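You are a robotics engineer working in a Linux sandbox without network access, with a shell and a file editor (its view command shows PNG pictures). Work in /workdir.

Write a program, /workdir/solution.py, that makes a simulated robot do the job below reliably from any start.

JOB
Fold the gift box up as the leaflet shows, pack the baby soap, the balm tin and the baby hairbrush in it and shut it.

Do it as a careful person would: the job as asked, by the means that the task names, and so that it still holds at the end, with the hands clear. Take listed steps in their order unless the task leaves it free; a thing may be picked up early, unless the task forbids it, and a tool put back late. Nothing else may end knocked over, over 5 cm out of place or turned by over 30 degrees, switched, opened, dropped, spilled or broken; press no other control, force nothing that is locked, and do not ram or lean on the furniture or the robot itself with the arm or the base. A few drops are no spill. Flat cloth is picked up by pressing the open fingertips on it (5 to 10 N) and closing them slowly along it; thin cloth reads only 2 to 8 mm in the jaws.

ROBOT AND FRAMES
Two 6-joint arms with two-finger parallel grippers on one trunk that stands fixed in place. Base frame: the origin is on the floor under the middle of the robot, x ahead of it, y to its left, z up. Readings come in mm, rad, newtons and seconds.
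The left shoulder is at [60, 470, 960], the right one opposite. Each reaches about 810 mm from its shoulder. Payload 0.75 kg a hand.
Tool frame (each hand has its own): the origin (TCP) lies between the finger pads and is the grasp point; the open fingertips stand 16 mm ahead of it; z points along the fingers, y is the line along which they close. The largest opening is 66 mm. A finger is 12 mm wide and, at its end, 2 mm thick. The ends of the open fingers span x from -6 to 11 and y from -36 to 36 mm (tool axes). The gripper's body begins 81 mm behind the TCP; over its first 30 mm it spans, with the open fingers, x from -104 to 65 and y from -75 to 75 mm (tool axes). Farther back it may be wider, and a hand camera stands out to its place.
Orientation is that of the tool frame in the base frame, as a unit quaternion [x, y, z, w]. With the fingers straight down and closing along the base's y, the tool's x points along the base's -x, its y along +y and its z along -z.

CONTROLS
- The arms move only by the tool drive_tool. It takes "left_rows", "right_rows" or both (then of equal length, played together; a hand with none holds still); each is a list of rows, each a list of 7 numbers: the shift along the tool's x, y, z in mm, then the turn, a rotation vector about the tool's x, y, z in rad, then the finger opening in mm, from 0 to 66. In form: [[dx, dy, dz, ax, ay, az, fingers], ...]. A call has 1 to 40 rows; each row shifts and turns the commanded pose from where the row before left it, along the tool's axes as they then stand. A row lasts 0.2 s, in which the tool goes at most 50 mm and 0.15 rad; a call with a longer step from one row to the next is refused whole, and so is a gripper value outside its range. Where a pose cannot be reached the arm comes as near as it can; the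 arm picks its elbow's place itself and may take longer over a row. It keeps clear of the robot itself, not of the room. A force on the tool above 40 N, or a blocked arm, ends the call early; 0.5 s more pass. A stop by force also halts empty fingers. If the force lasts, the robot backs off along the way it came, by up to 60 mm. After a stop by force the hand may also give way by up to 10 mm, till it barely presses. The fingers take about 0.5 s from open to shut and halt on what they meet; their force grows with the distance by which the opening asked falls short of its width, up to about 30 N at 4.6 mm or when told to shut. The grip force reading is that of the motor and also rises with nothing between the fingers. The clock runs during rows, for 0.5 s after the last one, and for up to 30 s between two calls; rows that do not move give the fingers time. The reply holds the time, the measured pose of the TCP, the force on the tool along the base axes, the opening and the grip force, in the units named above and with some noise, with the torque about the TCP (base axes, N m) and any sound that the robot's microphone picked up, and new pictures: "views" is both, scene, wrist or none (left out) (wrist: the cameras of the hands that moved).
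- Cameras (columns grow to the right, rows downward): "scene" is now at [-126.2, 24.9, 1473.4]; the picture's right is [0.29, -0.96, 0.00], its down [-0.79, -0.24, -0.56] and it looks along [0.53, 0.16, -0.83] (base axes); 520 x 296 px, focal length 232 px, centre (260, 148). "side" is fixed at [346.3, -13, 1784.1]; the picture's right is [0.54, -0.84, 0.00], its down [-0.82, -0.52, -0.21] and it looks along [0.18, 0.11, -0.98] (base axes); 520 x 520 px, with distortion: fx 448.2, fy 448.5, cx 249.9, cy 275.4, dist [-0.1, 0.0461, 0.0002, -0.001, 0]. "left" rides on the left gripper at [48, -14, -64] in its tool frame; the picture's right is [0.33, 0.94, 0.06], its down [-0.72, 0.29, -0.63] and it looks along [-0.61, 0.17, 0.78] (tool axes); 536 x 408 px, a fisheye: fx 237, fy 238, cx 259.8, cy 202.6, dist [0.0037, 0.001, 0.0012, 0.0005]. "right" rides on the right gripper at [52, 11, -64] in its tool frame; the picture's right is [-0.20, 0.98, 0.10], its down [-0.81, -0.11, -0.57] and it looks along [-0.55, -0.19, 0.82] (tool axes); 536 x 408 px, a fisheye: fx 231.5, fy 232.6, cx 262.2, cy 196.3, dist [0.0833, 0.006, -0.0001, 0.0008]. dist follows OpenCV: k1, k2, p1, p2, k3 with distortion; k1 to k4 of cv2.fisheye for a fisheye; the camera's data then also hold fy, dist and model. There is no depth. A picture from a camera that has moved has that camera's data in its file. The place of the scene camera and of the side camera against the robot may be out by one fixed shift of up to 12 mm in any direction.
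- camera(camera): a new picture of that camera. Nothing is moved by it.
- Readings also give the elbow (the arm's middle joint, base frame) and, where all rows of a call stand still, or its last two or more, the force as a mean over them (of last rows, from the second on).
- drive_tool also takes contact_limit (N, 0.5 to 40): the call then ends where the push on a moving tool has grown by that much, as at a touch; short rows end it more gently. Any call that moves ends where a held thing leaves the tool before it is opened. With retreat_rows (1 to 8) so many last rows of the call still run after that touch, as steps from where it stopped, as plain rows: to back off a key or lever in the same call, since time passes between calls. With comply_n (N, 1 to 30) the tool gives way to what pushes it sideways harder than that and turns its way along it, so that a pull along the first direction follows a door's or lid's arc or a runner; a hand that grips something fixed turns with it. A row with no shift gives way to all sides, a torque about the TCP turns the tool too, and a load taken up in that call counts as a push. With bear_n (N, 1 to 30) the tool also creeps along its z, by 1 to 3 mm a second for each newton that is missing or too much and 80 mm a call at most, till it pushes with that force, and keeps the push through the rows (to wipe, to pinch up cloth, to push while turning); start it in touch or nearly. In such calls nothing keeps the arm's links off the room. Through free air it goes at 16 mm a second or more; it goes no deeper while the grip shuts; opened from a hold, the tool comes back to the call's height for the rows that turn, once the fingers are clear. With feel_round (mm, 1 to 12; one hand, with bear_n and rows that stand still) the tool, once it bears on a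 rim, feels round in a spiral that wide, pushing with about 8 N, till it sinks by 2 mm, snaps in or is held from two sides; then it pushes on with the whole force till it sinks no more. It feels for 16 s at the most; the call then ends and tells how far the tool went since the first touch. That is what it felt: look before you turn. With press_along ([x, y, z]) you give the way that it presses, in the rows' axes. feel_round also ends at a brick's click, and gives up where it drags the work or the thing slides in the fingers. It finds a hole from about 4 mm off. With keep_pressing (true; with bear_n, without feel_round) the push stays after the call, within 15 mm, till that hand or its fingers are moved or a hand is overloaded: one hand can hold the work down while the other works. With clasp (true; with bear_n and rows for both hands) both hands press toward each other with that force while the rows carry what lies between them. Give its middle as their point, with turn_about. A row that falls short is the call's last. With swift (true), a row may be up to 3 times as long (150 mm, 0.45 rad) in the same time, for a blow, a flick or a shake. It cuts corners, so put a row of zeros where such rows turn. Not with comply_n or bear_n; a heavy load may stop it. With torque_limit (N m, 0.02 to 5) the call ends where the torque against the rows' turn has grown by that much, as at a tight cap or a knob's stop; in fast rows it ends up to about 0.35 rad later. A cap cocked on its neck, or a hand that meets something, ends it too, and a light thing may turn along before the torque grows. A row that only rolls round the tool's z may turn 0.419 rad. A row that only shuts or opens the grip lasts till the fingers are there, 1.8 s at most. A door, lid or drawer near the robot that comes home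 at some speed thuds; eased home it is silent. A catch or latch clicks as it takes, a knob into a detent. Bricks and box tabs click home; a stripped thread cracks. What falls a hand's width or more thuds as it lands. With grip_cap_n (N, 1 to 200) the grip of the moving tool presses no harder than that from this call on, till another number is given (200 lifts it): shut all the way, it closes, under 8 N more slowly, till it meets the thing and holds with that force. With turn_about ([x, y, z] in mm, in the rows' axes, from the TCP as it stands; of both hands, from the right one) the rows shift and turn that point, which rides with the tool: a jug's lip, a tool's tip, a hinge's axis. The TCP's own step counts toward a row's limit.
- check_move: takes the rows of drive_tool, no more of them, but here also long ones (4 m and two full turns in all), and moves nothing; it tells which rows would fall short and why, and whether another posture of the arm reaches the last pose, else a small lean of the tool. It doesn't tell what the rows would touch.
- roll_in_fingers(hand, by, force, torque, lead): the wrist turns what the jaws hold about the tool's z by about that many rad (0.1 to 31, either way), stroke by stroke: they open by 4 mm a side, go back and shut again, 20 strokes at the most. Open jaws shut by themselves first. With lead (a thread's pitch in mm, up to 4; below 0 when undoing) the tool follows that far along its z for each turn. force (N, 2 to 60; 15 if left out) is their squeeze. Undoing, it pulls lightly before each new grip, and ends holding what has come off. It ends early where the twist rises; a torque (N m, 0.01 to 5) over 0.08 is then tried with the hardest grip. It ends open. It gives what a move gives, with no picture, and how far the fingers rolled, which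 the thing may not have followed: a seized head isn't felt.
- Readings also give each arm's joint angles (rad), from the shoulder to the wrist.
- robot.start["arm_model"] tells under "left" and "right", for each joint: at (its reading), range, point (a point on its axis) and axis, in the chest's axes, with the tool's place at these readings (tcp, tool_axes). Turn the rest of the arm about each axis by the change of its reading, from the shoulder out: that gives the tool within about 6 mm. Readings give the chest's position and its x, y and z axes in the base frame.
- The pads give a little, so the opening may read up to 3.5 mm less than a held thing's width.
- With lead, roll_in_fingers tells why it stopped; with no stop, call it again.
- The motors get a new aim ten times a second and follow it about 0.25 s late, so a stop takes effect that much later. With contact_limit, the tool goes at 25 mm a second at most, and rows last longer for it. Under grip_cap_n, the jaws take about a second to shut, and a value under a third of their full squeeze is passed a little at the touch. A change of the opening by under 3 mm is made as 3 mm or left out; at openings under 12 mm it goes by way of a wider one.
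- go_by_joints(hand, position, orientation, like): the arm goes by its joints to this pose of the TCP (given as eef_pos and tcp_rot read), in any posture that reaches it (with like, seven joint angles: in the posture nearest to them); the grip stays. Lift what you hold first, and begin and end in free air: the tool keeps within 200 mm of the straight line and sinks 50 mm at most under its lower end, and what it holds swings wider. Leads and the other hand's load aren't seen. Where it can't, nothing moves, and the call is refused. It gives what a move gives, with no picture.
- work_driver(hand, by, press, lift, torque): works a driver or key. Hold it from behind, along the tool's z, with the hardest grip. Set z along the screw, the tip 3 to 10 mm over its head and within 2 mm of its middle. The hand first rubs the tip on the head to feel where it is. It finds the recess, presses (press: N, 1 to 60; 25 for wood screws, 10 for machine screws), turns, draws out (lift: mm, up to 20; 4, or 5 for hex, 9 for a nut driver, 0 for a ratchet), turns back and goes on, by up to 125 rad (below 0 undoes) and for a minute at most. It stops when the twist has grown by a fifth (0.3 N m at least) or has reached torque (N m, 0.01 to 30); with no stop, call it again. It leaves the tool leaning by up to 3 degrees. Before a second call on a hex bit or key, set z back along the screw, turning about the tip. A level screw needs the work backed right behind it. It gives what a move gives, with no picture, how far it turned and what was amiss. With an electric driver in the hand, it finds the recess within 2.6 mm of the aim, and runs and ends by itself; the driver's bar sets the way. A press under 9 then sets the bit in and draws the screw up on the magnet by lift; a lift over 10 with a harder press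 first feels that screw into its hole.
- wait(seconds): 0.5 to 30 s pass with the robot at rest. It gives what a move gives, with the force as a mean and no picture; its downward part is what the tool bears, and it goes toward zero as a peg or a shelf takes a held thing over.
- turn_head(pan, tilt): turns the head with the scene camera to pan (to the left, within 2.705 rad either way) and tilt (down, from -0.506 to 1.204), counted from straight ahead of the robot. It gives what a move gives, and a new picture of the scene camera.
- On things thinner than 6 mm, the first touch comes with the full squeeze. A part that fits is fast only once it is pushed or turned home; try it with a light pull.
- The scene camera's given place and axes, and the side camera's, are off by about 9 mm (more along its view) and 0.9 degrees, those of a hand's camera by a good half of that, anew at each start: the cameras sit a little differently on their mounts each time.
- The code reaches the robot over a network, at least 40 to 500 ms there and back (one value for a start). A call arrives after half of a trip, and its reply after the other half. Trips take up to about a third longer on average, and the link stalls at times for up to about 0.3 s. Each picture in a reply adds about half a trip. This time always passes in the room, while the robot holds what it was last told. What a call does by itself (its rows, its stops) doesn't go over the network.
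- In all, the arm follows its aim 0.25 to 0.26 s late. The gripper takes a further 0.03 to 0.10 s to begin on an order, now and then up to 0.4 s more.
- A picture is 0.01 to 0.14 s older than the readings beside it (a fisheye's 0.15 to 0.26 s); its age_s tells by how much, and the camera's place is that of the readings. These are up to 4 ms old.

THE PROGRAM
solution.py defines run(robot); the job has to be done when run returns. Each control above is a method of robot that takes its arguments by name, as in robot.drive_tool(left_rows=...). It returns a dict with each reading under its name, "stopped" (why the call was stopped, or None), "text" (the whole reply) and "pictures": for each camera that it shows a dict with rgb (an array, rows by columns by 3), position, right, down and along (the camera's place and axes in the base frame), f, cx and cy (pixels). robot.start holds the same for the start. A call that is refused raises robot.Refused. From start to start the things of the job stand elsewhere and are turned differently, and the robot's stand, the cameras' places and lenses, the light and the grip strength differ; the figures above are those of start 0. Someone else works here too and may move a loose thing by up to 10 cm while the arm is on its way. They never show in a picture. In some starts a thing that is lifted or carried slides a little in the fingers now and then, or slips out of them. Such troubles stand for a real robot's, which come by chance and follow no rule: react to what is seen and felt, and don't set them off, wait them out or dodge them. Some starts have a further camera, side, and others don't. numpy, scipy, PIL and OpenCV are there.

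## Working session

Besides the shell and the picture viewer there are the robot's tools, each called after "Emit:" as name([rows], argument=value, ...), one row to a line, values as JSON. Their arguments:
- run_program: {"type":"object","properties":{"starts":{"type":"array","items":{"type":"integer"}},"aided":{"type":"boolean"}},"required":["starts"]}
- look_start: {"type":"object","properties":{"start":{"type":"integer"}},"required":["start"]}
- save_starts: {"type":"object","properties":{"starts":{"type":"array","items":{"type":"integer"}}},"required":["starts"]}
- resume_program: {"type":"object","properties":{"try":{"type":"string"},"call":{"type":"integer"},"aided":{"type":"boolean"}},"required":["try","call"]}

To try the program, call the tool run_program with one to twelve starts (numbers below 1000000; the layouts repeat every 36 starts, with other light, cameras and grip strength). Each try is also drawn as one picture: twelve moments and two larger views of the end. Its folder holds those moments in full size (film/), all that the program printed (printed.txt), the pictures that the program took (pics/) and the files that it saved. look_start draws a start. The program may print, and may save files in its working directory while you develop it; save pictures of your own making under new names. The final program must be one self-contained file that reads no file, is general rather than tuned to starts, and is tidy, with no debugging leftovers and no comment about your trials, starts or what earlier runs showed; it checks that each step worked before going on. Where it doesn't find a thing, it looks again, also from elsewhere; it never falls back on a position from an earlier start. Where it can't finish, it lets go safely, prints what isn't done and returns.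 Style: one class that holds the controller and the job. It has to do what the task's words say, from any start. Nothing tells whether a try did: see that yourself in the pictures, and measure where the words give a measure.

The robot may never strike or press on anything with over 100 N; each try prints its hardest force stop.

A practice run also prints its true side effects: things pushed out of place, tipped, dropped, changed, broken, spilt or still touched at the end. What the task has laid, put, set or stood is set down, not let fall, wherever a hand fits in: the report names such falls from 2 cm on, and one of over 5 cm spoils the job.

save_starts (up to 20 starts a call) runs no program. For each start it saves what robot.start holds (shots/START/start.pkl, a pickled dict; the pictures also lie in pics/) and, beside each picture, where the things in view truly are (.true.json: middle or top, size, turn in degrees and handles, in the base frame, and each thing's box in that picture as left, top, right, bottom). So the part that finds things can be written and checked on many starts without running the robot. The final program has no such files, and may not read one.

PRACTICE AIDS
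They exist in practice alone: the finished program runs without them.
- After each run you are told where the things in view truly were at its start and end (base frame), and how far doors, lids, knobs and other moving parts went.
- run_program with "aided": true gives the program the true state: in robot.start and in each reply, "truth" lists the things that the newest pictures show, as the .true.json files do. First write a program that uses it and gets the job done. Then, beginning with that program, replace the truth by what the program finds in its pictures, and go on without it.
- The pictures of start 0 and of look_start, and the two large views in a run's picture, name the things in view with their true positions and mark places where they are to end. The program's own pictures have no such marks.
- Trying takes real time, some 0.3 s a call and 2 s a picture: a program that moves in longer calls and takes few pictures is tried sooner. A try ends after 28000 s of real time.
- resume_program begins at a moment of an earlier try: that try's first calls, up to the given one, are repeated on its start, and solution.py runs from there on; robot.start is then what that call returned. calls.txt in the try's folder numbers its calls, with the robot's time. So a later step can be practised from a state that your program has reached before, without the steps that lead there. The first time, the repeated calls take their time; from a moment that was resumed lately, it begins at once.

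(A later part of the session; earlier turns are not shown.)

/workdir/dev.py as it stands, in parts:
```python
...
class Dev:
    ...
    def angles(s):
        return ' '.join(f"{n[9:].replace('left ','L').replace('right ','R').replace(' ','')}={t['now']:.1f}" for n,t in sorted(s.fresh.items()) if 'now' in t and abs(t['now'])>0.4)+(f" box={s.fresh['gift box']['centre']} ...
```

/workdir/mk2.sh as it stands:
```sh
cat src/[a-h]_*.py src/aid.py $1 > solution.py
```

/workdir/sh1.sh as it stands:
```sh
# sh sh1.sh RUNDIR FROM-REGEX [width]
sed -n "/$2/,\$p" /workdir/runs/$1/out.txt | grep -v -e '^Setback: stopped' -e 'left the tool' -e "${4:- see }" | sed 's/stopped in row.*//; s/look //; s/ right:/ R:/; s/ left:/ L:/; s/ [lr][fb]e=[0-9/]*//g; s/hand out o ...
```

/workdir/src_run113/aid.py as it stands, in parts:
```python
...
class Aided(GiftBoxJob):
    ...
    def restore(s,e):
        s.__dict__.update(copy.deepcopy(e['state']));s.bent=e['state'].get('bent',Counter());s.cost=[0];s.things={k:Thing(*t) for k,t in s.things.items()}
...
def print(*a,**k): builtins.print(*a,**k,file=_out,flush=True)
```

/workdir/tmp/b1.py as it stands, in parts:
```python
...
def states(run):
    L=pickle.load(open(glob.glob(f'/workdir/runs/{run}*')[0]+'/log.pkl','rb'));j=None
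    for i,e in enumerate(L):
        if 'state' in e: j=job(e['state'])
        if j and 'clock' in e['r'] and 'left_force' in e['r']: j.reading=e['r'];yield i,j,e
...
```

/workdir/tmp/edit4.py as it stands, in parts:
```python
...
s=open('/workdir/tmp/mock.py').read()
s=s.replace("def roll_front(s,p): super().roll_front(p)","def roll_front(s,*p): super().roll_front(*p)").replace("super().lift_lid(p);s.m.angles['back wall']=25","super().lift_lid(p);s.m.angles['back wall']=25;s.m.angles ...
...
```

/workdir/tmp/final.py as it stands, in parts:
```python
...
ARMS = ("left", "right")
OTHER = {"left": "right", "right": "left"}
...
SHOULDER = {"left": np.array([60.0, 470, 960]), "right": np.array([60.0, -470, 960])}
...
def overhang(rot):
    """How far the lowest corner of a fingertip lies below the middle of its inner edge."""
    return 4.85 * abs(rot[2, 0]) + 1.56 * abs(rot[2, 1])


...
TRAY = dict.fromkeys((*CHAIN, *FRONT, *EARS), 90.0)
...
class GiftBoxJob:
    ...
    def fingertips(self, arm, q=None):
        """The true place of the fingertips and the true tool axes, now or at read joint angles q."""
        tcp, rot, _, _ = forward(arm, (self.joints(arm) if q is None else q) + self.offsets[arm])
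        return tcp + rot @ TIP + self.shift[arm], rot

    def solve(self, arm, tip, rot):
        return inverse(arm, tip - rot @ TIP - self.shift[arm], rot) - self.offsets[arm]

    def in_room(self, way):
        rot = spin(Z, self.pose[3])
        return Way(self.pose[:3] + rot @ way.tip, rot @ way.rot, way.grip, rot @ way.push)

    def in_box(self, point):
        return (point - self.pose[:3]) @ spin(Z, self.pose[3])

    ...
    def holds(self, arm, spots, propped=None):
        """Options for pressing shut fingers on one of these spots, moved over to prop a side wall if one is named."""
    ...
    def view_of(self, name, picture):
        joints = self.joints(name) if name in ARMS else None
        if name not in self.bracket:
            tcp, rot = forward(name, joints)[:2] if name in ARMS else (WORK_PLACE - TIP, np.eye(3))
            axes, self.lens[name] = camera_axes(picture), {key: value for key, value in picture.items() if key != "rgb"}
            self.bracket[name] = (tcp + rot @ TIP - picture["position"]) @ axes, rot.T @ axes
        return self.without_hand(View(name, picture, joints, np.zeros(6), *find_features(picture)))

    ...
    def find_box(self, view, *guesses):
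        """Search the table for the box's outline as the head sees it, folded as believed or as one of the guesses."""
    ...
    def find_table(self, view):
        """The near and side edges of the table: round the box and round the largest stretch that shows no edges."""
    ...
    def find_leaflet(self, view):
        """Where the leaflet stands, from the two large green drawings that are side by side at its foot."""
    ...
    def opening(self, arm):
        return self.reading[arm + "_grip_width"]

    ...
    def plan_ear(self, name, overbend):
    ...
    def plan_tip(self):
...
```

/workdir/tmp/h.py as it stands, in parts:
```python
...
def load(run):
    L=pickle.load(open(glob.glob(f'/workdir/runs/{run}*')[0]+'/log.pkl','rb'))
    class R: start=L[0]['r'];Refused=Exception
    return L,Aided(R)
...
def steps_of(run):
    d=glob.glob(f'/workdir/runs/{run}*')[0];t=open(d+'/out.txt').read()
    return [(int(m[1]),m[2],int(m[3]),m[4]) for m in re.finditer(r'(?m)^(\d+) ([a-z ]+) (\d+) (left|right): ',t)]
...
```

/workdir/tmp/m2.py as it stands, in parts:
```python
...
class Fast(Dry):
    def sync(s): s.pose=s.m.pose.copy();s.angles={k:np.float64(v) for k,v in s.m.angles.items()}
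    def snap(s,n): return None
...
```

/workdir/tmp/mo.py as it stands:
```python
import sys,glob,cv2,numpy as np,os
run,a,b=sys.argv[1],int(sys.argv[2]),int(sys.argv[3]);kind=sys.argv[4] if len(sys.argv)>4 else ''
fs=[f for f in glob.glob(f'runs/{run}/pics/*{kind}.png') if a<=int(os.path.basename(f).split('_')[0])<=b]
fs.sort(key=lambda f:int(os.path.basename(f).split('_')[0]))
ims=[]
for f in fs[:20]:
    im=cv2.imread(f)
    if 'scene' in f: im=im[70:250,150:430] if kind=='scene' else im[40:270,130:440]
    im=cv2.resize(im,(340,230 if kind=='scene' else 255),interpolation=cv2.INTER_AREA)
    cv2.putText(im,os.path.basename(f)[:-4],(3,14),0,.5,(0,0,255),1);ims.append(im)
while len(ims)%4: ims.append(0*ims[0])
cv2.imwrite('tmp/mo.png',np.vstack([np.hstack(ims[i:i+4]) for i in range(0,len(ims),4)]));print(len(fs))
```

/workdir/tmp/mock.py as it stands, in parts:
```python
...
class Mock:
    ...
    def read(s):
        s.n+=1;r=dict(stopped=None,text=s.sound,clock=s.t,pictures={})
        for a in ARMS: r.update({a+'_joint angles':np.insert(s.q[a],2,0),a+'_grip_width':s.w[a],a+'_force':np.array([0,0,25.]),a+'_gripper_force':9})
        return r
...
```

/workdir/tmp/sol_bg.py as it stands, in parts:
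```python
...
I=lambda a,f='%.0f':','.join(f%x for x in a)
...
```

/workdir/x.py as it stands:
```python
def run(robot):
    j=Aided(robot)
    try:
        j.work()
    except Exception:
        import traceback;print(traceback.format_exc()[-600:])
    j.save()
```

View /workdir/tmp/a.png

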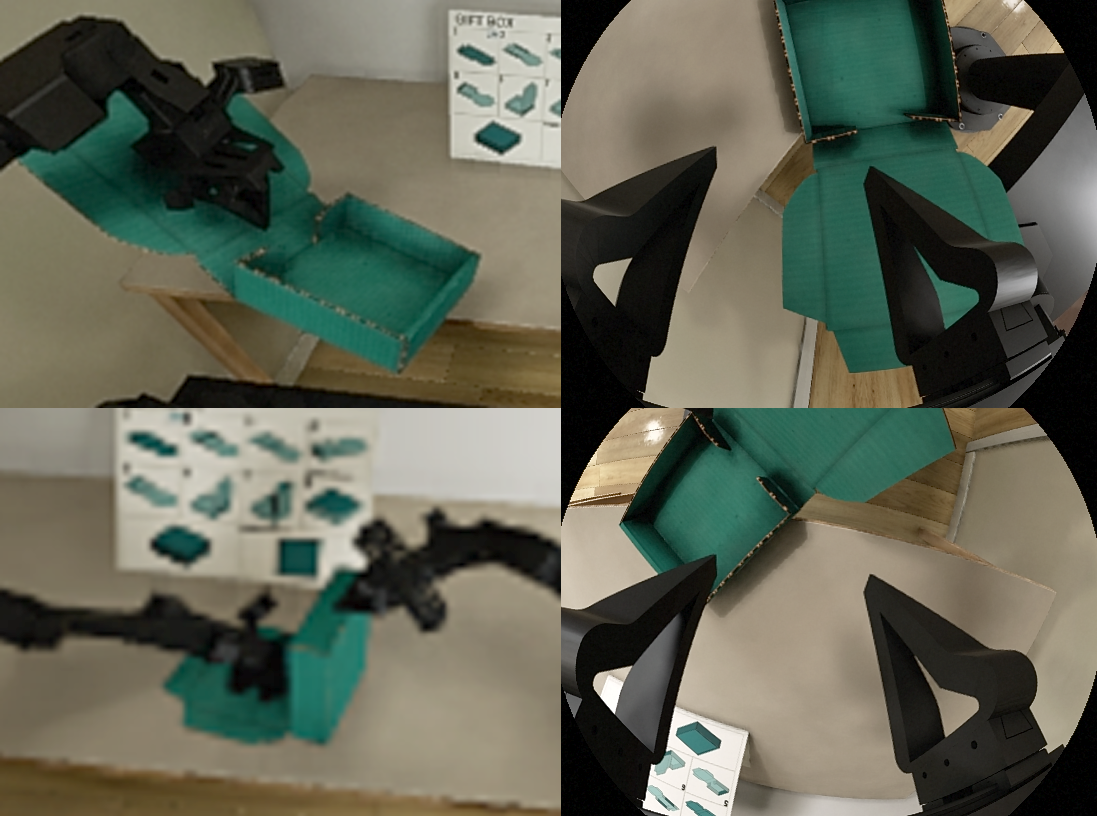

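```bash
cd /workdir && ls runs/114_start290/pics | grep scene.png | sed 's/_scene.png//' | sort -n | tr '\n' ' '; python tmp/mo.py 114_start290 540 665; sed -n 520,660p runs/114_start290/calls.txt | awk '{printf "%s%s ",substr($4,1,1),(substr($4,1,1)=="d")?sprintf("%.1f",$2-t):(substr($4,1,1)=="c"?$1:"");t=$2}'
```

```text
000 002 004 006 046 048 050 058 065 093 118 140 160 179 181 241 258 282 306 329 351 380 406 408 431 455 476 497 523 548 573 590 605 607 629 654 669 684 700 715 731 17
d1279.2 d2.1 d1.3 d1.7 d2.1 d5.7 w c527 d6.0 w c530 d6.9 d1.5 d1.7 d1.9 d1.9 d2.3 d4.8 d2.1 d1.3 d1.8 d2.1 d3.1 w c544 d14.0 d1.7 d1.7 d1.5 d3.9 d1.7 d1.8 d1.7 d1.7 d6.2 d3.1 d3.3 d3.1 w c559 w c561 d7.0 w c564 d6.9 w c567 d5.1 d1.7 d1.7 d1.3 d4.5 d1.9 d6.4 d1.6 d1.3 d3.1 d1.9 d2.5 d4.2 d4.2 w c583 d4.6 w c586 d5.8 w c589 d10.2 d4.8 d1.7 d1.7 d1.3 d3.1 d1.3 d1.3 d1.9 d6.8 d1.7 d1.4 d3.2 d2.0 d2.6 d2.9 d4.9 w c608 d6.9 w c611 d3.1 w c614 d8.1 d1.7 d1.5 d1.9 d1.9 d2.1 d8.1 w c623 d7.1 w c626 d3.1 w c629 d7.2 d1.7 d1.3 d1.9 d1.9 d2.1 d8.1 w c638 d7.0 w c641 d3.1 w c644 d7.9 d1.7 d1.3 d1.2 d1.9 d1.9 d2.1 d8.2 w c654 d7.0 w c657 d3.1 w c660 
```

View /workdir/tmp/mo.png

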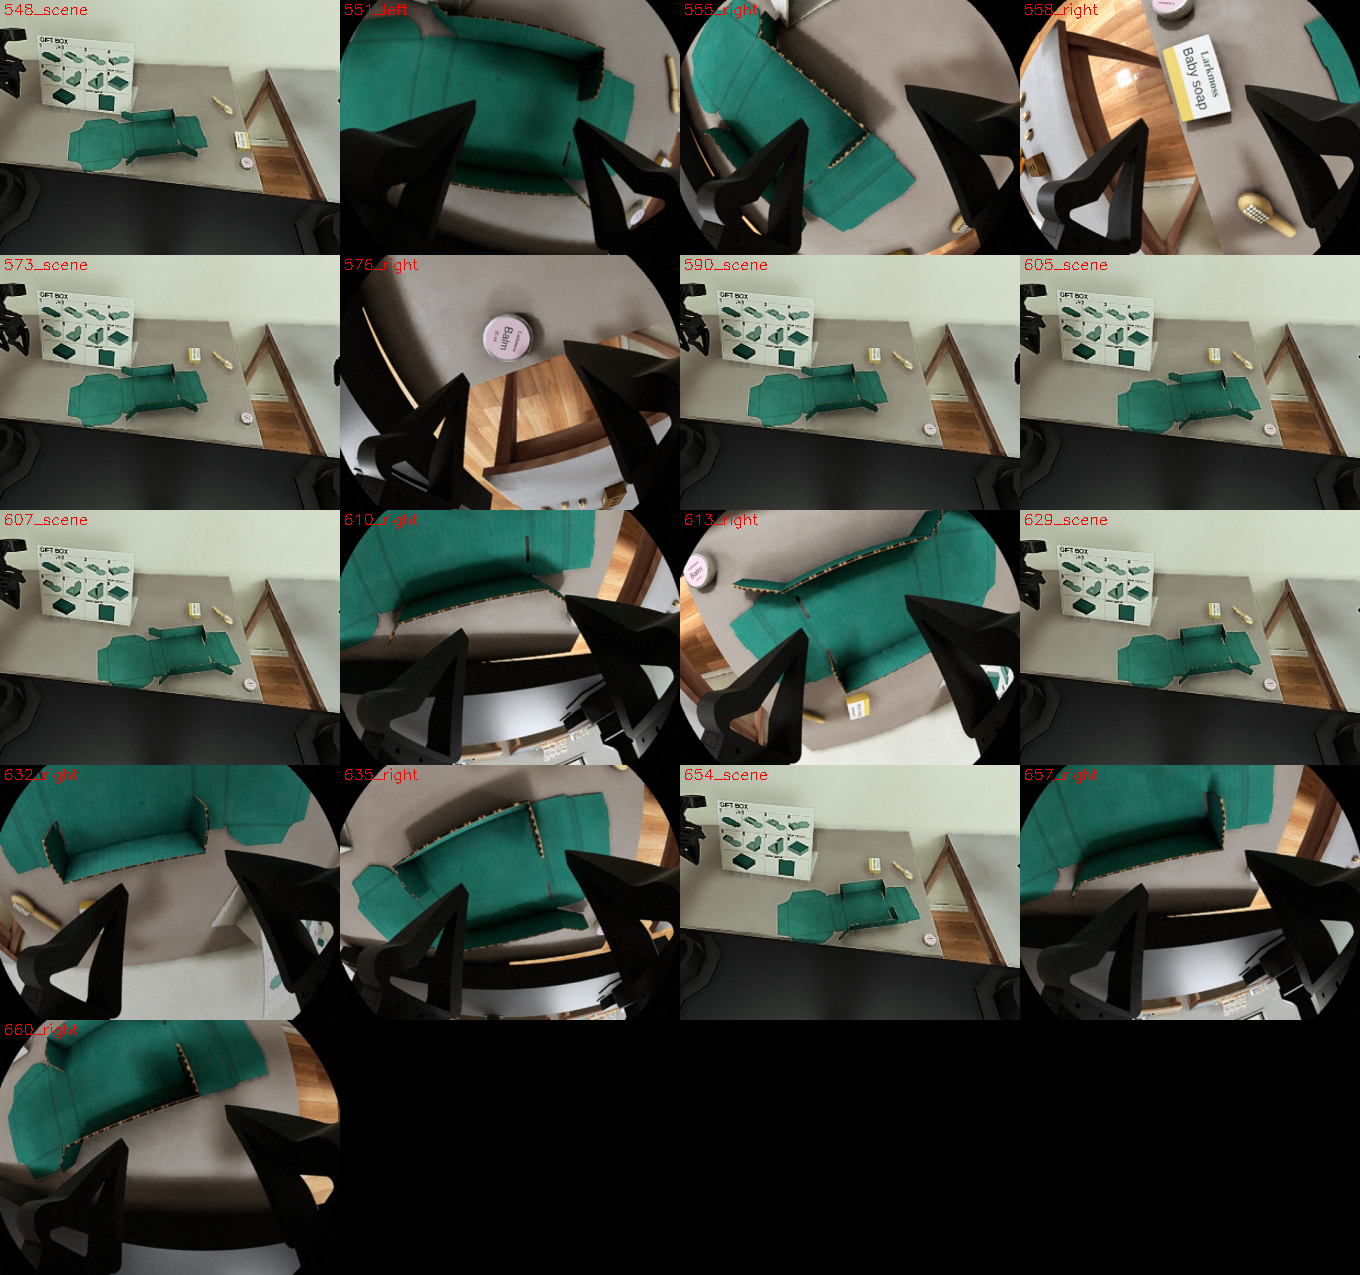

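```bash
cd /workdir && export OMP_NUM_THREADS=1 && cp -r src src_run114 && sh mk2.sh x.py && cat tmp/h.py | head -30; cat tmp/bx.py
ls -d runs/10[78]* runs/113* | wc -l; ls runs/10[78]*/log.pkl runs/113*/log.pkl | wc -l
```

```text
import pickle,glob,sys
exec(open('/workdir/solution.py').read().replace("_out=open('out.txt','w')","_out=sys.stdout"))
from PIL import Image
def load(run):
    L=pickle.load(open(glob.glob(f'/workdir/runs/{run}*')[0]+'/log.pkl','rb'))
    class R: start=L[0]['r'];Refused=Exception
    return L,Aided(R)
def at(L,j,call):
    e=[e for e in L if e.get('call')==call and 'state' in e][-1];j.restore(e);return e
def views_of(L,j,call):
    e=[e for e in L[:call+1] if 'views' in e][-1]
    return e,[j.without_hand(View(n,p,q,np.zeros(6),*find_features(p))) for n,p,q in e['views']]
def overlay(j,V,name='/workdir/tmp/v.png',k=1.5):
    ims=[]
    for v in V:
        im=cv2.resize(v.picture['rgb'],None,fx=k,fy=k,interpolation=cv2.INTER_CUBIC)
        P=edge_points(edge_ends(j.pose,j.angles)).reshape(-1,3)
        for p in j.pixels(v,P): cv2.circle(im,tuple(np.int32(np.clip((p+.5)*k,-5,3000)).tolist()),0,(255,0,0))
        ims.append(im)
    H=max(i.shape[0] for i in ims)
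    Image.fromarray(np.hstack([np.pad(i,((0,H-i.shape[0]),(0,0),(0,0))) for i in ims])).save(name)
def steps_of(run):
    d=glob.glob(f'/workdir/runs/{run}*')[0];t=open(d+'/out.txt').read()
    return [(int(m[1]),m[2],int(m[3]),m[4]) for m in re.finditer(r'(?m)^(\d+) ([a-z ]+) (\d+) (left|right): ',t)]
def truth_at(L,call,back=10):
    T={}
    for e in L[call-back:call+1]: T.update({tname(t['name']):t['now'] for t in e['r'].get('truth') or [] if 'now' in t})
    return T
# python tmp/bx.py RUN LOOKCALL a b : both tips and forces in the box frame
exec(open('/workdir/tmp/h.py').read())
L,j=load(sys.argv[1]);c,a,b=map(int,sys.argv[2:5]);at(L,j,c)
print(I(j.pose*[1,1,1,57.3]),*[f"{short(k)}={j.angles[k]:.0f}/{v:.0f}" for k,v in truth_at(L,c).items() if k in('back wall','lid','flap','left wing','right wing')])
for i in range(a,b+1):
    r=L[i]['r']
    if 'left_force' in r: j.reading=r;R=spin(Z,j.pose[3]);print(i,*[f"{a[0]}({I(j.tip_in_box(a))}) F({I(np.array(r[a+'_force'])@R)})" for a in ARMS if not abs(j.joints(a)-PARKED).max()<.1])
36
36
```

```bash
cd /workdir && export OMP_NUM_THREADS=1 && cat > tmp/d1.py <<'E'
exec(open('/workdir/tmp/h.py').read())
import os
out=[];states=[]
for d in sorted(glob.glob('runs/10[78]_*')+glob.glob('runs/113_*')):
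    run=os.path.basename(d);L,j=load(run);S=steps_of(run);ep={a:None for a in ARMS};ok=False
    for i,e in enumerate(L):
        if 'state' in e:
            j.restore(e);ok=True
            st={k:v for k,v in e['state'].items() if k not in('blind','reading','T')};st['reading']={k:v for k,v in e['state']['reading'].items() if k not in('pictures','truth')}
            states.append((run,i,e['mark'],next((s[1] for s in S if s[0]>i),''),st))
        r=e['r']
        if not ok or 'left_force' not in r: continue
        j.reading=r
        for a in ARMS:
            tip,rot=j.fingertips(a);t=j.in_box(tip);F=np.array(r[a+'_force'])
            on=j.opening(a)<4 and t[2]<12 and F[2]>6
            if on:
                if ep[a] is None: ep[a]=dict(run=run,call=i,arm=a,title=next((s[1] for s in S if s[0]>=i),''),rot=rot,tip=t,F=[],z=[],dist=np.linalg.norm((tip-SHOULDER[a])[:2]));out.append(ep[a])
                ep[a]['F'].append(F[2]);ep[a]['z'].append(t[2]-overhang(rot))
            else: ep[a]=None
    del L
pickle.dump(out,open('tmp/holds.pkl','wb'));pickle.dump(states,open('tmp/states.pkl','wb'));print(len(out),len(states))
E
python tmp/d1.py; ls -la tmp/states.pkl; cat > tmp/d2.py <<'E'
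import pickle,numpy as np,collections
H=pickle.load(open('tmp/holds.pkl','rb'))
G=collections.defaultdict(list)
for h in H: G[' '.join(w for w in h['title'].split() if w not in('left','right','the') and not(w in('front','back') and 'ear' in h['title']))].append(h)
for t,hs in G.items():
    c=np.array([abs(h['rot'][2,1]) for h in hs]);F=np.array([max(h['F']) for h in hs])
    print(f'{t:22}',len(hs),np.histogram(c,[0,.3,.5,.6,.7,.75,1])[0],'F',np.percentile(F,[50,90,100]).round())
print([(h['run'][-3:],h['title'][:9],round(abs(h['rot'][2,1]),2),round(max(h['F']))) for h in H if abs(h['rot'][2,1])>.7 and max(h['F'])>19])
print('back',sorted((round(abs(h['rot'][2,1]),2),round(h['rot'][2,0],2),round(max(h['F']))) for h in H if h['title']=='back wall' and len(h['F'])>10))
E
python tmp/d2.py | sed 's/np.float64//g'
```

```text
550 1813
-rw-r--r-- 1 agent agent 68331623 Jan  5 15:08 tmp/states.pkl
side                   159 [146   2  10   1   0   0] F [20. 24. 30.]
set side upright       99 [63 35  1  0  0  0] F [19. 21. 23.]
ear                    162 [145  14   0   2   1   0] F [12. 14. 24.]
raise front wall       37 [34  3  0  0  0  0] F [18. 20. 20.]
roll inner wall in     52 [46  6  0  0  0  0] F [20. 22. 25.]
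back wall              39 [ 0 25  5  9  0  0] F [20. 22. 23.]
inner wall             2 [2 0 0 0 0 0] F [21. 24. 24.]
[]
back [((0.45), (-0.44), 18), ((0.45), (0.44), 19), ((0.45), (0.44), 20), ((0.45), (0.44), 20), ((0.45), (0.44), 20), ((0.45), (0.44), 20), ((0.45), (0.44), 20), ((0.45), (0.44), 21), ((0.45), (0.44), 22), ((0.45), (0.45), 18), ((0.45), (0.45), 19), ((0.45), (0.45), 19), ((0.45), (0.45), 20), ((0.45), (0.45), 21), ((0.45), (0.45), 21), ((0.45), (0.45), 21), ((0.45), (0.45), 23), ((0.46), (0.44), 18), ((0.46), (0.44), 19), ((0.46), (0.44), 21), ((0.46), (0.44), 23), ((0.46), (0.45), 20), ((0.46), (0.45), 20), ((0.48), (0.16), 19), ((0.49), (0.16), 23), ((0.52), (0.16), 19), ((0.52), (0.16), 19), ((0.52), (0.16), 21), ((0.52), (0.16), 23), ((0.52), (0.17), 19), ((0.63), (-0.01), 20), ((0.63), (-0.01), 21), ((0.63), (-0.0), 19), ((0.63), (-0.0), 20), ((0.63), (0.0), 21), ((0.63), (-0.0), 22), ((0.64), (-0.0), 19), ((0.7), (0.18), 18), ((0.7), (0.19), 19)]
```

```bash
cd /workdir && export OMP_NUM_THREADS=1 && cat runs/114_start288/pics/004_scene.json | head -c 500; echo; cat > tmp/pp.py <<'E'
exec(open('/workdir/tmp/h.py').read())
import json
STATES=pickle.load(open('/workdir/tmp/states.pkl','rb'))
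def fresh(st=None):
    class R: start=(st or STATES[0][4])['reading'];Refused=Exception
    j=Aided(R)
    if st: j.restore(dict(state=st))
    return j
def pic(run,n):
    p=json.load(open(f'/workdir/runs/{run}/pics/{n}.json'));p={k:np.array(v) if isinstance(v,list) else v for k,v in p.items()}
    p['rgb']=np.array(Image.open(f'/workdir/runs/{run}/pics/{n}.png').convert('RGB'));return p
def rebuilt(run,z,n=None,angles={}):
    j=fresh();j.pose[2]=z;v=j.view_of('scene',pic(run,'004_scene'));j.find_box(v);j.find_leaflet(v);j.find_table(v);j.margin=0
    if n: j.angles.update(angles);j.find_box(j.view_of('scene',pic(run,n+'_scene')))
    return j
E
cat > tmp/d3.py <<'E'
exec(open('/workdir/tmp/pp.py').read())
j=rebuilt('114_start288',741,'908',TRAY);print(I(j.pose*[1,1,1,57.3]))
c,arm,o,h=j.plan_tip();print(c,arm,h[1].tip,h[1].rot[2],np.degrees(np.arccos(-h[1].rot[2,2])))
j=rebuilt('114_start290',750,'654',{'left side':90.4,'right side':78,'left front ear':91.5,'right front ear':93,'right back ear':91,'left back ear':-35});print(I(j.pose*[1,1,1,57.3]))
j.pose=np.array([392,-83,750,np.radians(15)])
c,arm,o,h=j.plan_ear('left back ear',169);print(c,arm,h[0].tip,h[1].tip,'\n',h[1].rot,np.degrees(np.arccos(-h[1].rot[2,2])));w=j.in_room(h[1]);print(j.solve(OTHER[arm],w.tip,w.rot))
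w=j.in_room(o[2][1]);print(j.solve(arm,w.tip,w.rot))
E
python tmp/d3.py
```

```text
{"position": [-115.2, 11.2, 1482.5], "right": [0.1211, -0.9926, 0.0], "down": [-0.7647, -0.0933, -0.6376], "along": [0.6329, 0.0772, -0.7704], "f": 204.3, "cx": 260.0, "cy": 148.0, "age_s": 0.045}
499,-70,741,-14
5.8153083492227005 right [  0.   128.     3.22] [-0.13 -0.7  -0.7 ] 45.522487814070075
394,-105,750,16
21.25658791294608 left [-32.45 -40.    73.47] [-50.38 -40.     1.9 ] 
 [[-0.51  0.83  0.22]
 [ 0.86  0.49  0.13]
 [-0.    0.26 -0.97]] 14.999999999999996
[ 0.85  0.51  1.94 -0.04  0.43  1.66]
[ 1.02  0.8   1.41  0.79  0.94 -0.25]
```

```bash
cd /workdir && export OMP_NUM_THREADS=1 && for d in runs/10[78]_* runs/113_*; do awk -v d=$(basename $d) '/^   ! .* N/{p=p" ["$2" row"$4" "$5" "$7"]"} /^   ! .*reach/{p=p" ["$2" reach]"} /^[0-9]+ [a-z ]+ [0-9]+ (left|right): |slide from| cal /{if(p!=""){print d,p,substr($0,1,50);p=""}}' $d/out.txt; done; grep -h '^   ! .* N' runs/113_*/out.txt | head -3; grep -n "SIZES\b.*=\|GRIP_WIDTH.*=\|GRIP_HEIGHT.*=\|ROUGH_GUESSES.*=\|SEARCH_PASSES.*=" -A1 src/b_pix.py | head -30; grep -n "^GUESSES" -B6 -A16 src/b_pix.py
```

```text
107_start234  [258 row5 (left 44] 258 right side 5 left: Setback: stopped in row 5 (
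107_start238  [238 row5 (left 45] 238 right side 6 left: Setback: stopped in row 5 (
107_start240  [356 row6 (left 42] 356 left side 1 left: Setback: stopped in row 6 (l
108_start224  [791 row5 (left 45] 791 right wing 0 left: Setback: stopped in row 5 (
108_start224  [832 row7 (left 45] 832 right wing 0 left: Setback: stopped in row 7 (
108_start231  [847 row6 (left 46] 847 right wing 1 left: Setback: stopped in row 6 (
108_start247  [149 row4 (left 50] 155 slide from 310,392,737,-8 gap 105,-372,0,8 l(0
108_start251  [893 row2 (left 40] 893 right wing 0 left: Setback: stopped in row 2 (
113_start255  [211 row5 (right 46] 211 right side 1 right: Setback: stopped in row 5 
113_start255  [235 row5 (right 43] 235 right side 1 right: Setback: stopped in row 5 
113_start255  [538 row8 (right 40] 538 inner wall 6 right: Setback: stopped in row 8 
113_start259  [998 row12 (left 42] 998 left wing 4 left: Setback: stopped in row 12 (
113_start266  [123 row13 (left 40] 131 slide from 418,110,733,30 gap -3,-90,-0,-30 l(
   ! 211 row 5 (right hand): 46 N 
   ! 235 row 5 (right hand): 43 N 
   ! 538 row 8 (right hand): 40 N 
179:ROUGH_GUESSES = {
180-    **{(name,): [{"floor": 34.0, "back wall": 0.0}] + [{"floor": 0.0, "back wall": back} for back in (15.0, 32.0)]
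--
196:SIZES = {"soap": (77, 49, 22), "tin": (53, 53, 21), "brush": (122, 34, 20)}
197:GRIP_WIDTH, GRIP_HEIGHT = {"tin": 52, "soap": 48, "brush": 18}, {"tin": 10, "soap": 10, "brush": 5}
198-PACKING_ORDER = ("brush", "soap", "tin")
--
265:SEARCH_PASSES = ((ZERO, 0.51), (50 * Y - 70 * X, 0.47), (20 * X - 60 * Y, 0.42))
266-EYE_TO_TIP = np.array([-46.0, 0, 80])
163-SLOTS = np.array([(side * x, -84.3, 0) for side in (-1, 1) for x in range(29, 67, 3)])
164-NUDGE = (0.5, 0.5, 0.5, 0.002, 0.002, 0.002)
165-# How a hinge, or a chain of hinges, may stand after it was worked on.
166-CHAIN = ("front wall", "wall top", "inner wall")
167-ROLLED = dict.fromkeys(CHAIN, 90.0)
168-TRAY = dict.fromkeys((*CHAIN, *FRONT, *EARS), 90.0)
169:GUESSES = {name: [{name: angle} for angle in np.arange(-60.0 if "ear" in name else 0.0, 121, 2.5)] for name in PANELS}
170:GUESSES["front wall"] = [ROLLED] + [
171-    dict(zip(CHAIN, (front, share * bend, (1 - share) * bend))) for front, bend, share
172-    in product(np.arange(0.0, 77, 4), range(0, 161, 8), (0.05, 0.3, 0.55)) if bend > 150 * share - 8]
173:GUESSES["wall top"] = [ROLLED] + [
174-    dict(zip(CHAIN, sprung)) for sprung in product(np.arange(36.0, 61, 4), (35.0, 50.0), (60.0, 75.0))]
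175:GUESSES["back wall"] = [
176-    {"back wall": back, "lid": lid} for back, lid in product(np.arange(0.0, 91, 2.5), np.arange(0.0, 97, 6))]
177:GUESSES["floor"] = [
178-    {"floor": angle * up, "back wall": angle * (1 - up)} for angle, up in product(np.arange(0.0, 56, 1.5), (0, 1))]
179-ROUGH_GUESSES = {
180-    **{(name,): [{"floor": 34.0, "back wall": 0.0}] + [{"floor": 0.0, "back wall": back} for back in (15.0, 32.0)]
181-       for name in ("floor", "left wing", "right wing", "flap")},
182-    ("front wall",): [ROLLED, dict(zip(CHAIN, (45.0, 1.0, 23.0))), dict(zip(CHAIN, (55.0, 40.0, 70.0)))],
183-    ("back wall",): [{"back wall": float(back), "lid": float(lid)} for back, lid in (
184-        (12, 0), (25, 0), (38, 0), (50, 0), (50, 20), (50, 40), (65, 50), (80, 60), (85, 75), (89, 92))],
185-}
186-
187-
188-def level_grid(middle, reach, cell):
189-    """Points on a level plane round a middle: rows go along x, columns along y."""
190-    x, y = (cell * np.arange(-(r // cell), r // cell + 1) for r in reach)
191-    return middle + x[:, None, None] * X + y[:, None] * Y
192-
193-
```

```bash
cd /workdir && export OMP_NUM_THREADS=1 && cat > tmp/d4.py <<'E'
import pickle,numpy as np,collections
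H=[h for h in pickle.load(open('tmp/holds.pkl','rb')) if 'ear' in h['title'] and len(h['F'])>4]
for t in sorted({h['title'] for h in H}):
    print(t,' '.join(f"{x:.0f}/{f:.0f}" for x,f in sorted((abs(h['tip'][0]),max(h['F'])) for h in H if h['title']==t)))
print(sorted(round(h['dist']) for h in H)[:15])
E
python tmp/d4.py; python -c "
import cv2,numpy as np
ims=[cv2.imread(f'runs/114_start290/pics/{n}_right.png') for n in ('734','737')]
cv2.imwrite('tmp/a.png',np.hstack(ims))"
```

```text
left back ear 1/17 42/10 51/14 59/12 59/14 59/12 59/14 59/14 60/10 60/12 60/12 60/13 61/13 61/12 61/14 62/13 62/14 62/8 62/15 62/14 63/13 68/16 68/13 69/13 69/10 70/9 70/10 70/16 71/13 71/12 71/10 72/10 72/14 73/12 73/11 73/10
left front ear 61/12 62/11 64/9 65/12 65/14 67/10 71/10 71/11 72/14 72/14 72/11 72/8 73/14 74/9 74/9 74/14 74/9 75/14 75/11 75/12 75/13 75/12 75/12 75/12 75/9 75/14 75/14 75/7 76/10 76/9 76/14 77/10 78/12
right back ear 1/19 1/20 56/10 58/12 58/11 59/12 59/10 59/10 60/11 62/12 62/11 66/11 66/12 67/12 67/12 68/13 70/13 70/9 72/10 72/9 73/14 73/14 74/12 74/12 74/10 74/12 74/8 74/11 74/10 75/12 75/12 75/13 75/12 75/10 76/12 77/10 77/10 77/14 78/11
right front ear 1/13 2/21 57/10 58/10 59/9 60/11 65/11 67/8 67/8 68/11 68/9 68/12 68/12 69/12 69/11 69/10 69/14 69/11 69/10 69/13 70/11 70/13 70/13 71/8 71/12 71/11 71/11 73/10 74/10 74/11 74/12 74/11 74/8 74/12 76/12 76/12 77/13
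[319, 395, 470, 476, 476, 477, 477, 478, 485, 487, 488, 490, 490, 491, 492]
```

View /workdir/tmp/a.png

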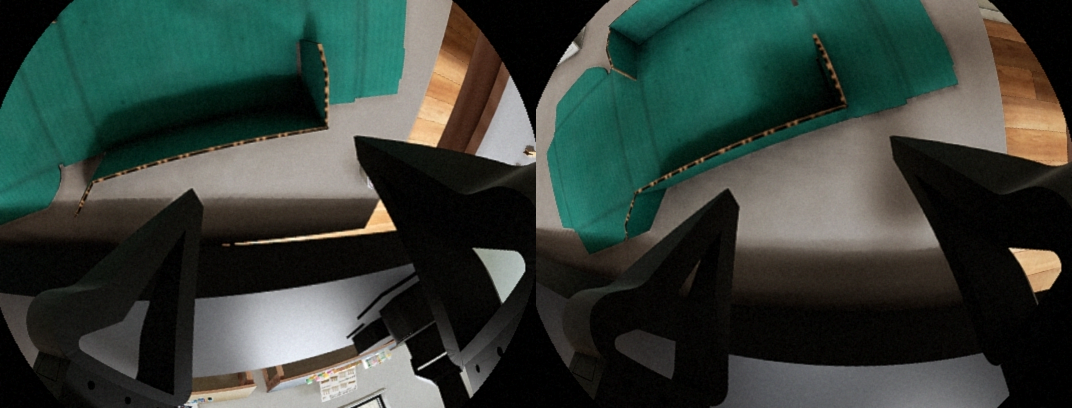

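```bash
cd /workdir && export OMP_NUM_THREADS=1 && cat ed.py && cat > tmp/d5.py <<'E'
exec(open('/workdir/tmp/pp.py').read())
import time
for run,i,mark,title,st in STATES:
    if title=='back wall' and mark=='look' and run.startswith('113'):
        j=fresh(st);o=[]
        for back in (0,15,25,32):
            j.angles['back wall']=back
            try: p=j.plan_tip();o.append('%.0f(%.2f)'%(p[0],abs(p[3][1].rot[2,1])))
            except Setback: o.append('-')
        print(run,i,I(j.pose*[1,1,1,57.3]),*o)
E
python tmp/d5.py; grep -h "back wall [0-9]* .*look\|set the tray down\|tip the tray" runs/113*/out.txt runs/108*/out.txt | sed 's/ [lr][fb]e=[0-9/]*//g' | cut -c1-70 | paste - - | head -30
```

```text
import re
def sub(f,a,b,n=1):
    s=open('/workdir/src/'+f).read();assert s.count(a)>=1,('missing',a[:60]);assert n!=1 or s.count(a)==1,('many',a[:60]);open('/workdir/src/'+f,'w').write(s.replace(a,b))
def put(f,name,text):
    """replace def/assignment `name` (method or top level) by text"""
    s=open('/workdir/src/'+f).read();m=re.search(r'^( *)(def %s\(|%s = )'%(name,name),s,re.M);assert m,name
    k=len(m[1]);e=re.search(r'^ {0,%d}[^ \n})\]]'%k,s[m.end():],re.M);i=s.index('\n',m.end())+1
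    e=re.search(r'^ {0,%d}[^ \n})\]]'%k,s[i:],re.M);end=i+e.start() if e else len(s)
    old=s[m.start():end];tail=old[len(old.rstrip('\n')):]
    open('/workdir/src/'+f,'w').write(s[:m.start()]+(text.strip('\n')+tail if text else '')+s[end:])
113_start253 789 439,-19,743,1 3(0.45) 2(0.45) 5(0.48) -
113_start255 741 407,-9,739,-12 3(0.52) 2(0.52) 2(0.52) 11(0.35)
113_start259 854 400,36,731,1 3(0.45) 3(0.45) 5(0.52) -
113_start261 728 417,36,747,2 4(0.64) 3(0.64) 5(0.52) -
113_start262 728 437,-33,735,-1 2(0.45) 2(0.45) 5(0.52) -
113_start263 742 427,20,746,6 3(0.45) 3(0.45) 6(0.56) -
113_start265 720 443,17,736,-16 6(0.45) 6(0.45) 6(0.52) -
113_start266 757 421,20,734,5 3(0.45) 2(0.45) 3(0.56) -
113_start268 802 411,-26,736,4 2(0.45) 2(0.45) 7(0.56) -
113_start272 713 422,25,743,1 4(0.64) 4(0.64) 5(0.52) -
113_start285 1005 415,22,733,5 3(0.45) 2(0.45) 3(0.56) -
828 back wall 3 right: 838 look floor=36	1111 set the tray down 2 right: 1121 look floor=1 bw=29 lid=3
781 back wall 3 right: 791 look floor=35	1029 set the tray down 3 left: 1038 look floor=0 bw=31
893 back wall 3 right: 904 look floor=37	1166 set the tray down 3 left: 1175 look floor=-0 bw=30
768 back wall 4 right: 778 look floor=36 ls=90	1011 set the tray down 3 left: 1020 look floor=-0 bw=32
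766 back wall 2 right: 776 look floor=36 ls=90	1020 set the tray down 2 right: 1029 look floor=-0 bw=32
780 back wall 3 right: 790 look floor=36 ls=90	1032 set the tray down 2 right: 1042 look floor=-1
757 back wall 6 right: 767 look floor=38 ls=90	1047 set the tray down 3 left: 1056 look floor=-0 bw=31
796 back wall 3 right: 806 look floor=37 ls=90	1085 set the tray down 2 right: 1094 look floor=-0 lid=5
839 back wall 2 right: 849 look floor=38 ls=90	1109 set the tray down 3 left: 1118 look floor=-0 bw=31
750 back wall 4 right: 761 look floor=38	1009 set the tray down 3 left: 1019 look floor=-0
1042 back wall 3 right: 1053 look floor=35	1313 set the tray down 2 right: 1322 look floor=-0
844 back wall 2 right: 855 look floor=37	1118 set the tray down 3 left: 1128 look floor=-0 bw=31/34 lid=2/-1
746 back wall 3 right: 756 look floor=37	1075 set the tray down 3 left: 1085 look floor=0 bw=31/34 lid=3/-1
788 back wall 3 right: 798 look floor=36 ls=90	1071 set the tray down 3 left: 1080 look d(2,5,-0,1) floor=-0 bw=31/34
761 back wall 3 right: 771 look floor=37 ls=90	1083 set the tray down 3 left: 1092 look floor=0 bw=29/34 lid=3/-1
990 back wall 3 right: 1000 look floor=36	1260 set the tray down 3 left: 1269 look floor=-0 bw=33/34
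835 back wall 3 right: 847 look floor=36 ls=90	1105 set the tray down 3 left: 1114 look d(4,4,-0,-0) floor=0 bw=28/34
736 back wall 3 right: 747 look floor=36 ls=90	989 set the tray down 3 left: 998 look floor=0 lid=2/-1
774 back wall 4 right: 784 look floor=37	1024 set the tray down 3 left: 1033 look floor=0 lw=98/95 flap=70/66
825 back wall 3 right: 836 look floor=37 ls=90	1121 set the tray down 3 left: 1130 look floor=0 bw=32/34 lid=3/-1
746 back wall 3 right: 756 look floor=37 ls=90	1025 set the tray down 3 left: 1034 look floor=0 bw=29/33 lid=4/-1
780 back wall 3 right: 792 look floor=37 ls=90	1088 set the tray down 2 right: 1098 look floor=-1 bw=30/34 lid=3/-1
808 back wall 5 right: 819 look d(8,1,0,2) floor=36 ls=90/85 fw=90/53 	1194 back wall 17 right: 1204 look d(3,35,-0,-0) floor=0 fw=90/40 wt=9
1293 back wall 6 right: 1303 look d(-1,19,-0,-1) floor=1 fw=90/16 wt=9	1339 back wall 6 right: 1349 look d(-2,23,-0,-1) floor=0 iw=90/50 bw=3
1355 tip the tray up 2 left: 1364 look d(-2,3,-0,-2) floor=-0 fw=90/19	1370 tip the tray up 2 left: 1379 look d(1,5,-0,-1) floor=-0 fw=90/16 
1385 tip the tray up 1 left: 1394 look floor=-0 fw=90/16 iw=90/50 bw=3	1401 tip the tray up 1 left: 1410 look floor=-0 fw=90/16 iw=90/50 bw=3
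1417 tip the tray up 1 left: 1426 look floor=-0 fw=90/16 iw=90/50 bw=3	Giving up: could not tip the tray up. Not done: pack the soap, pack th
```

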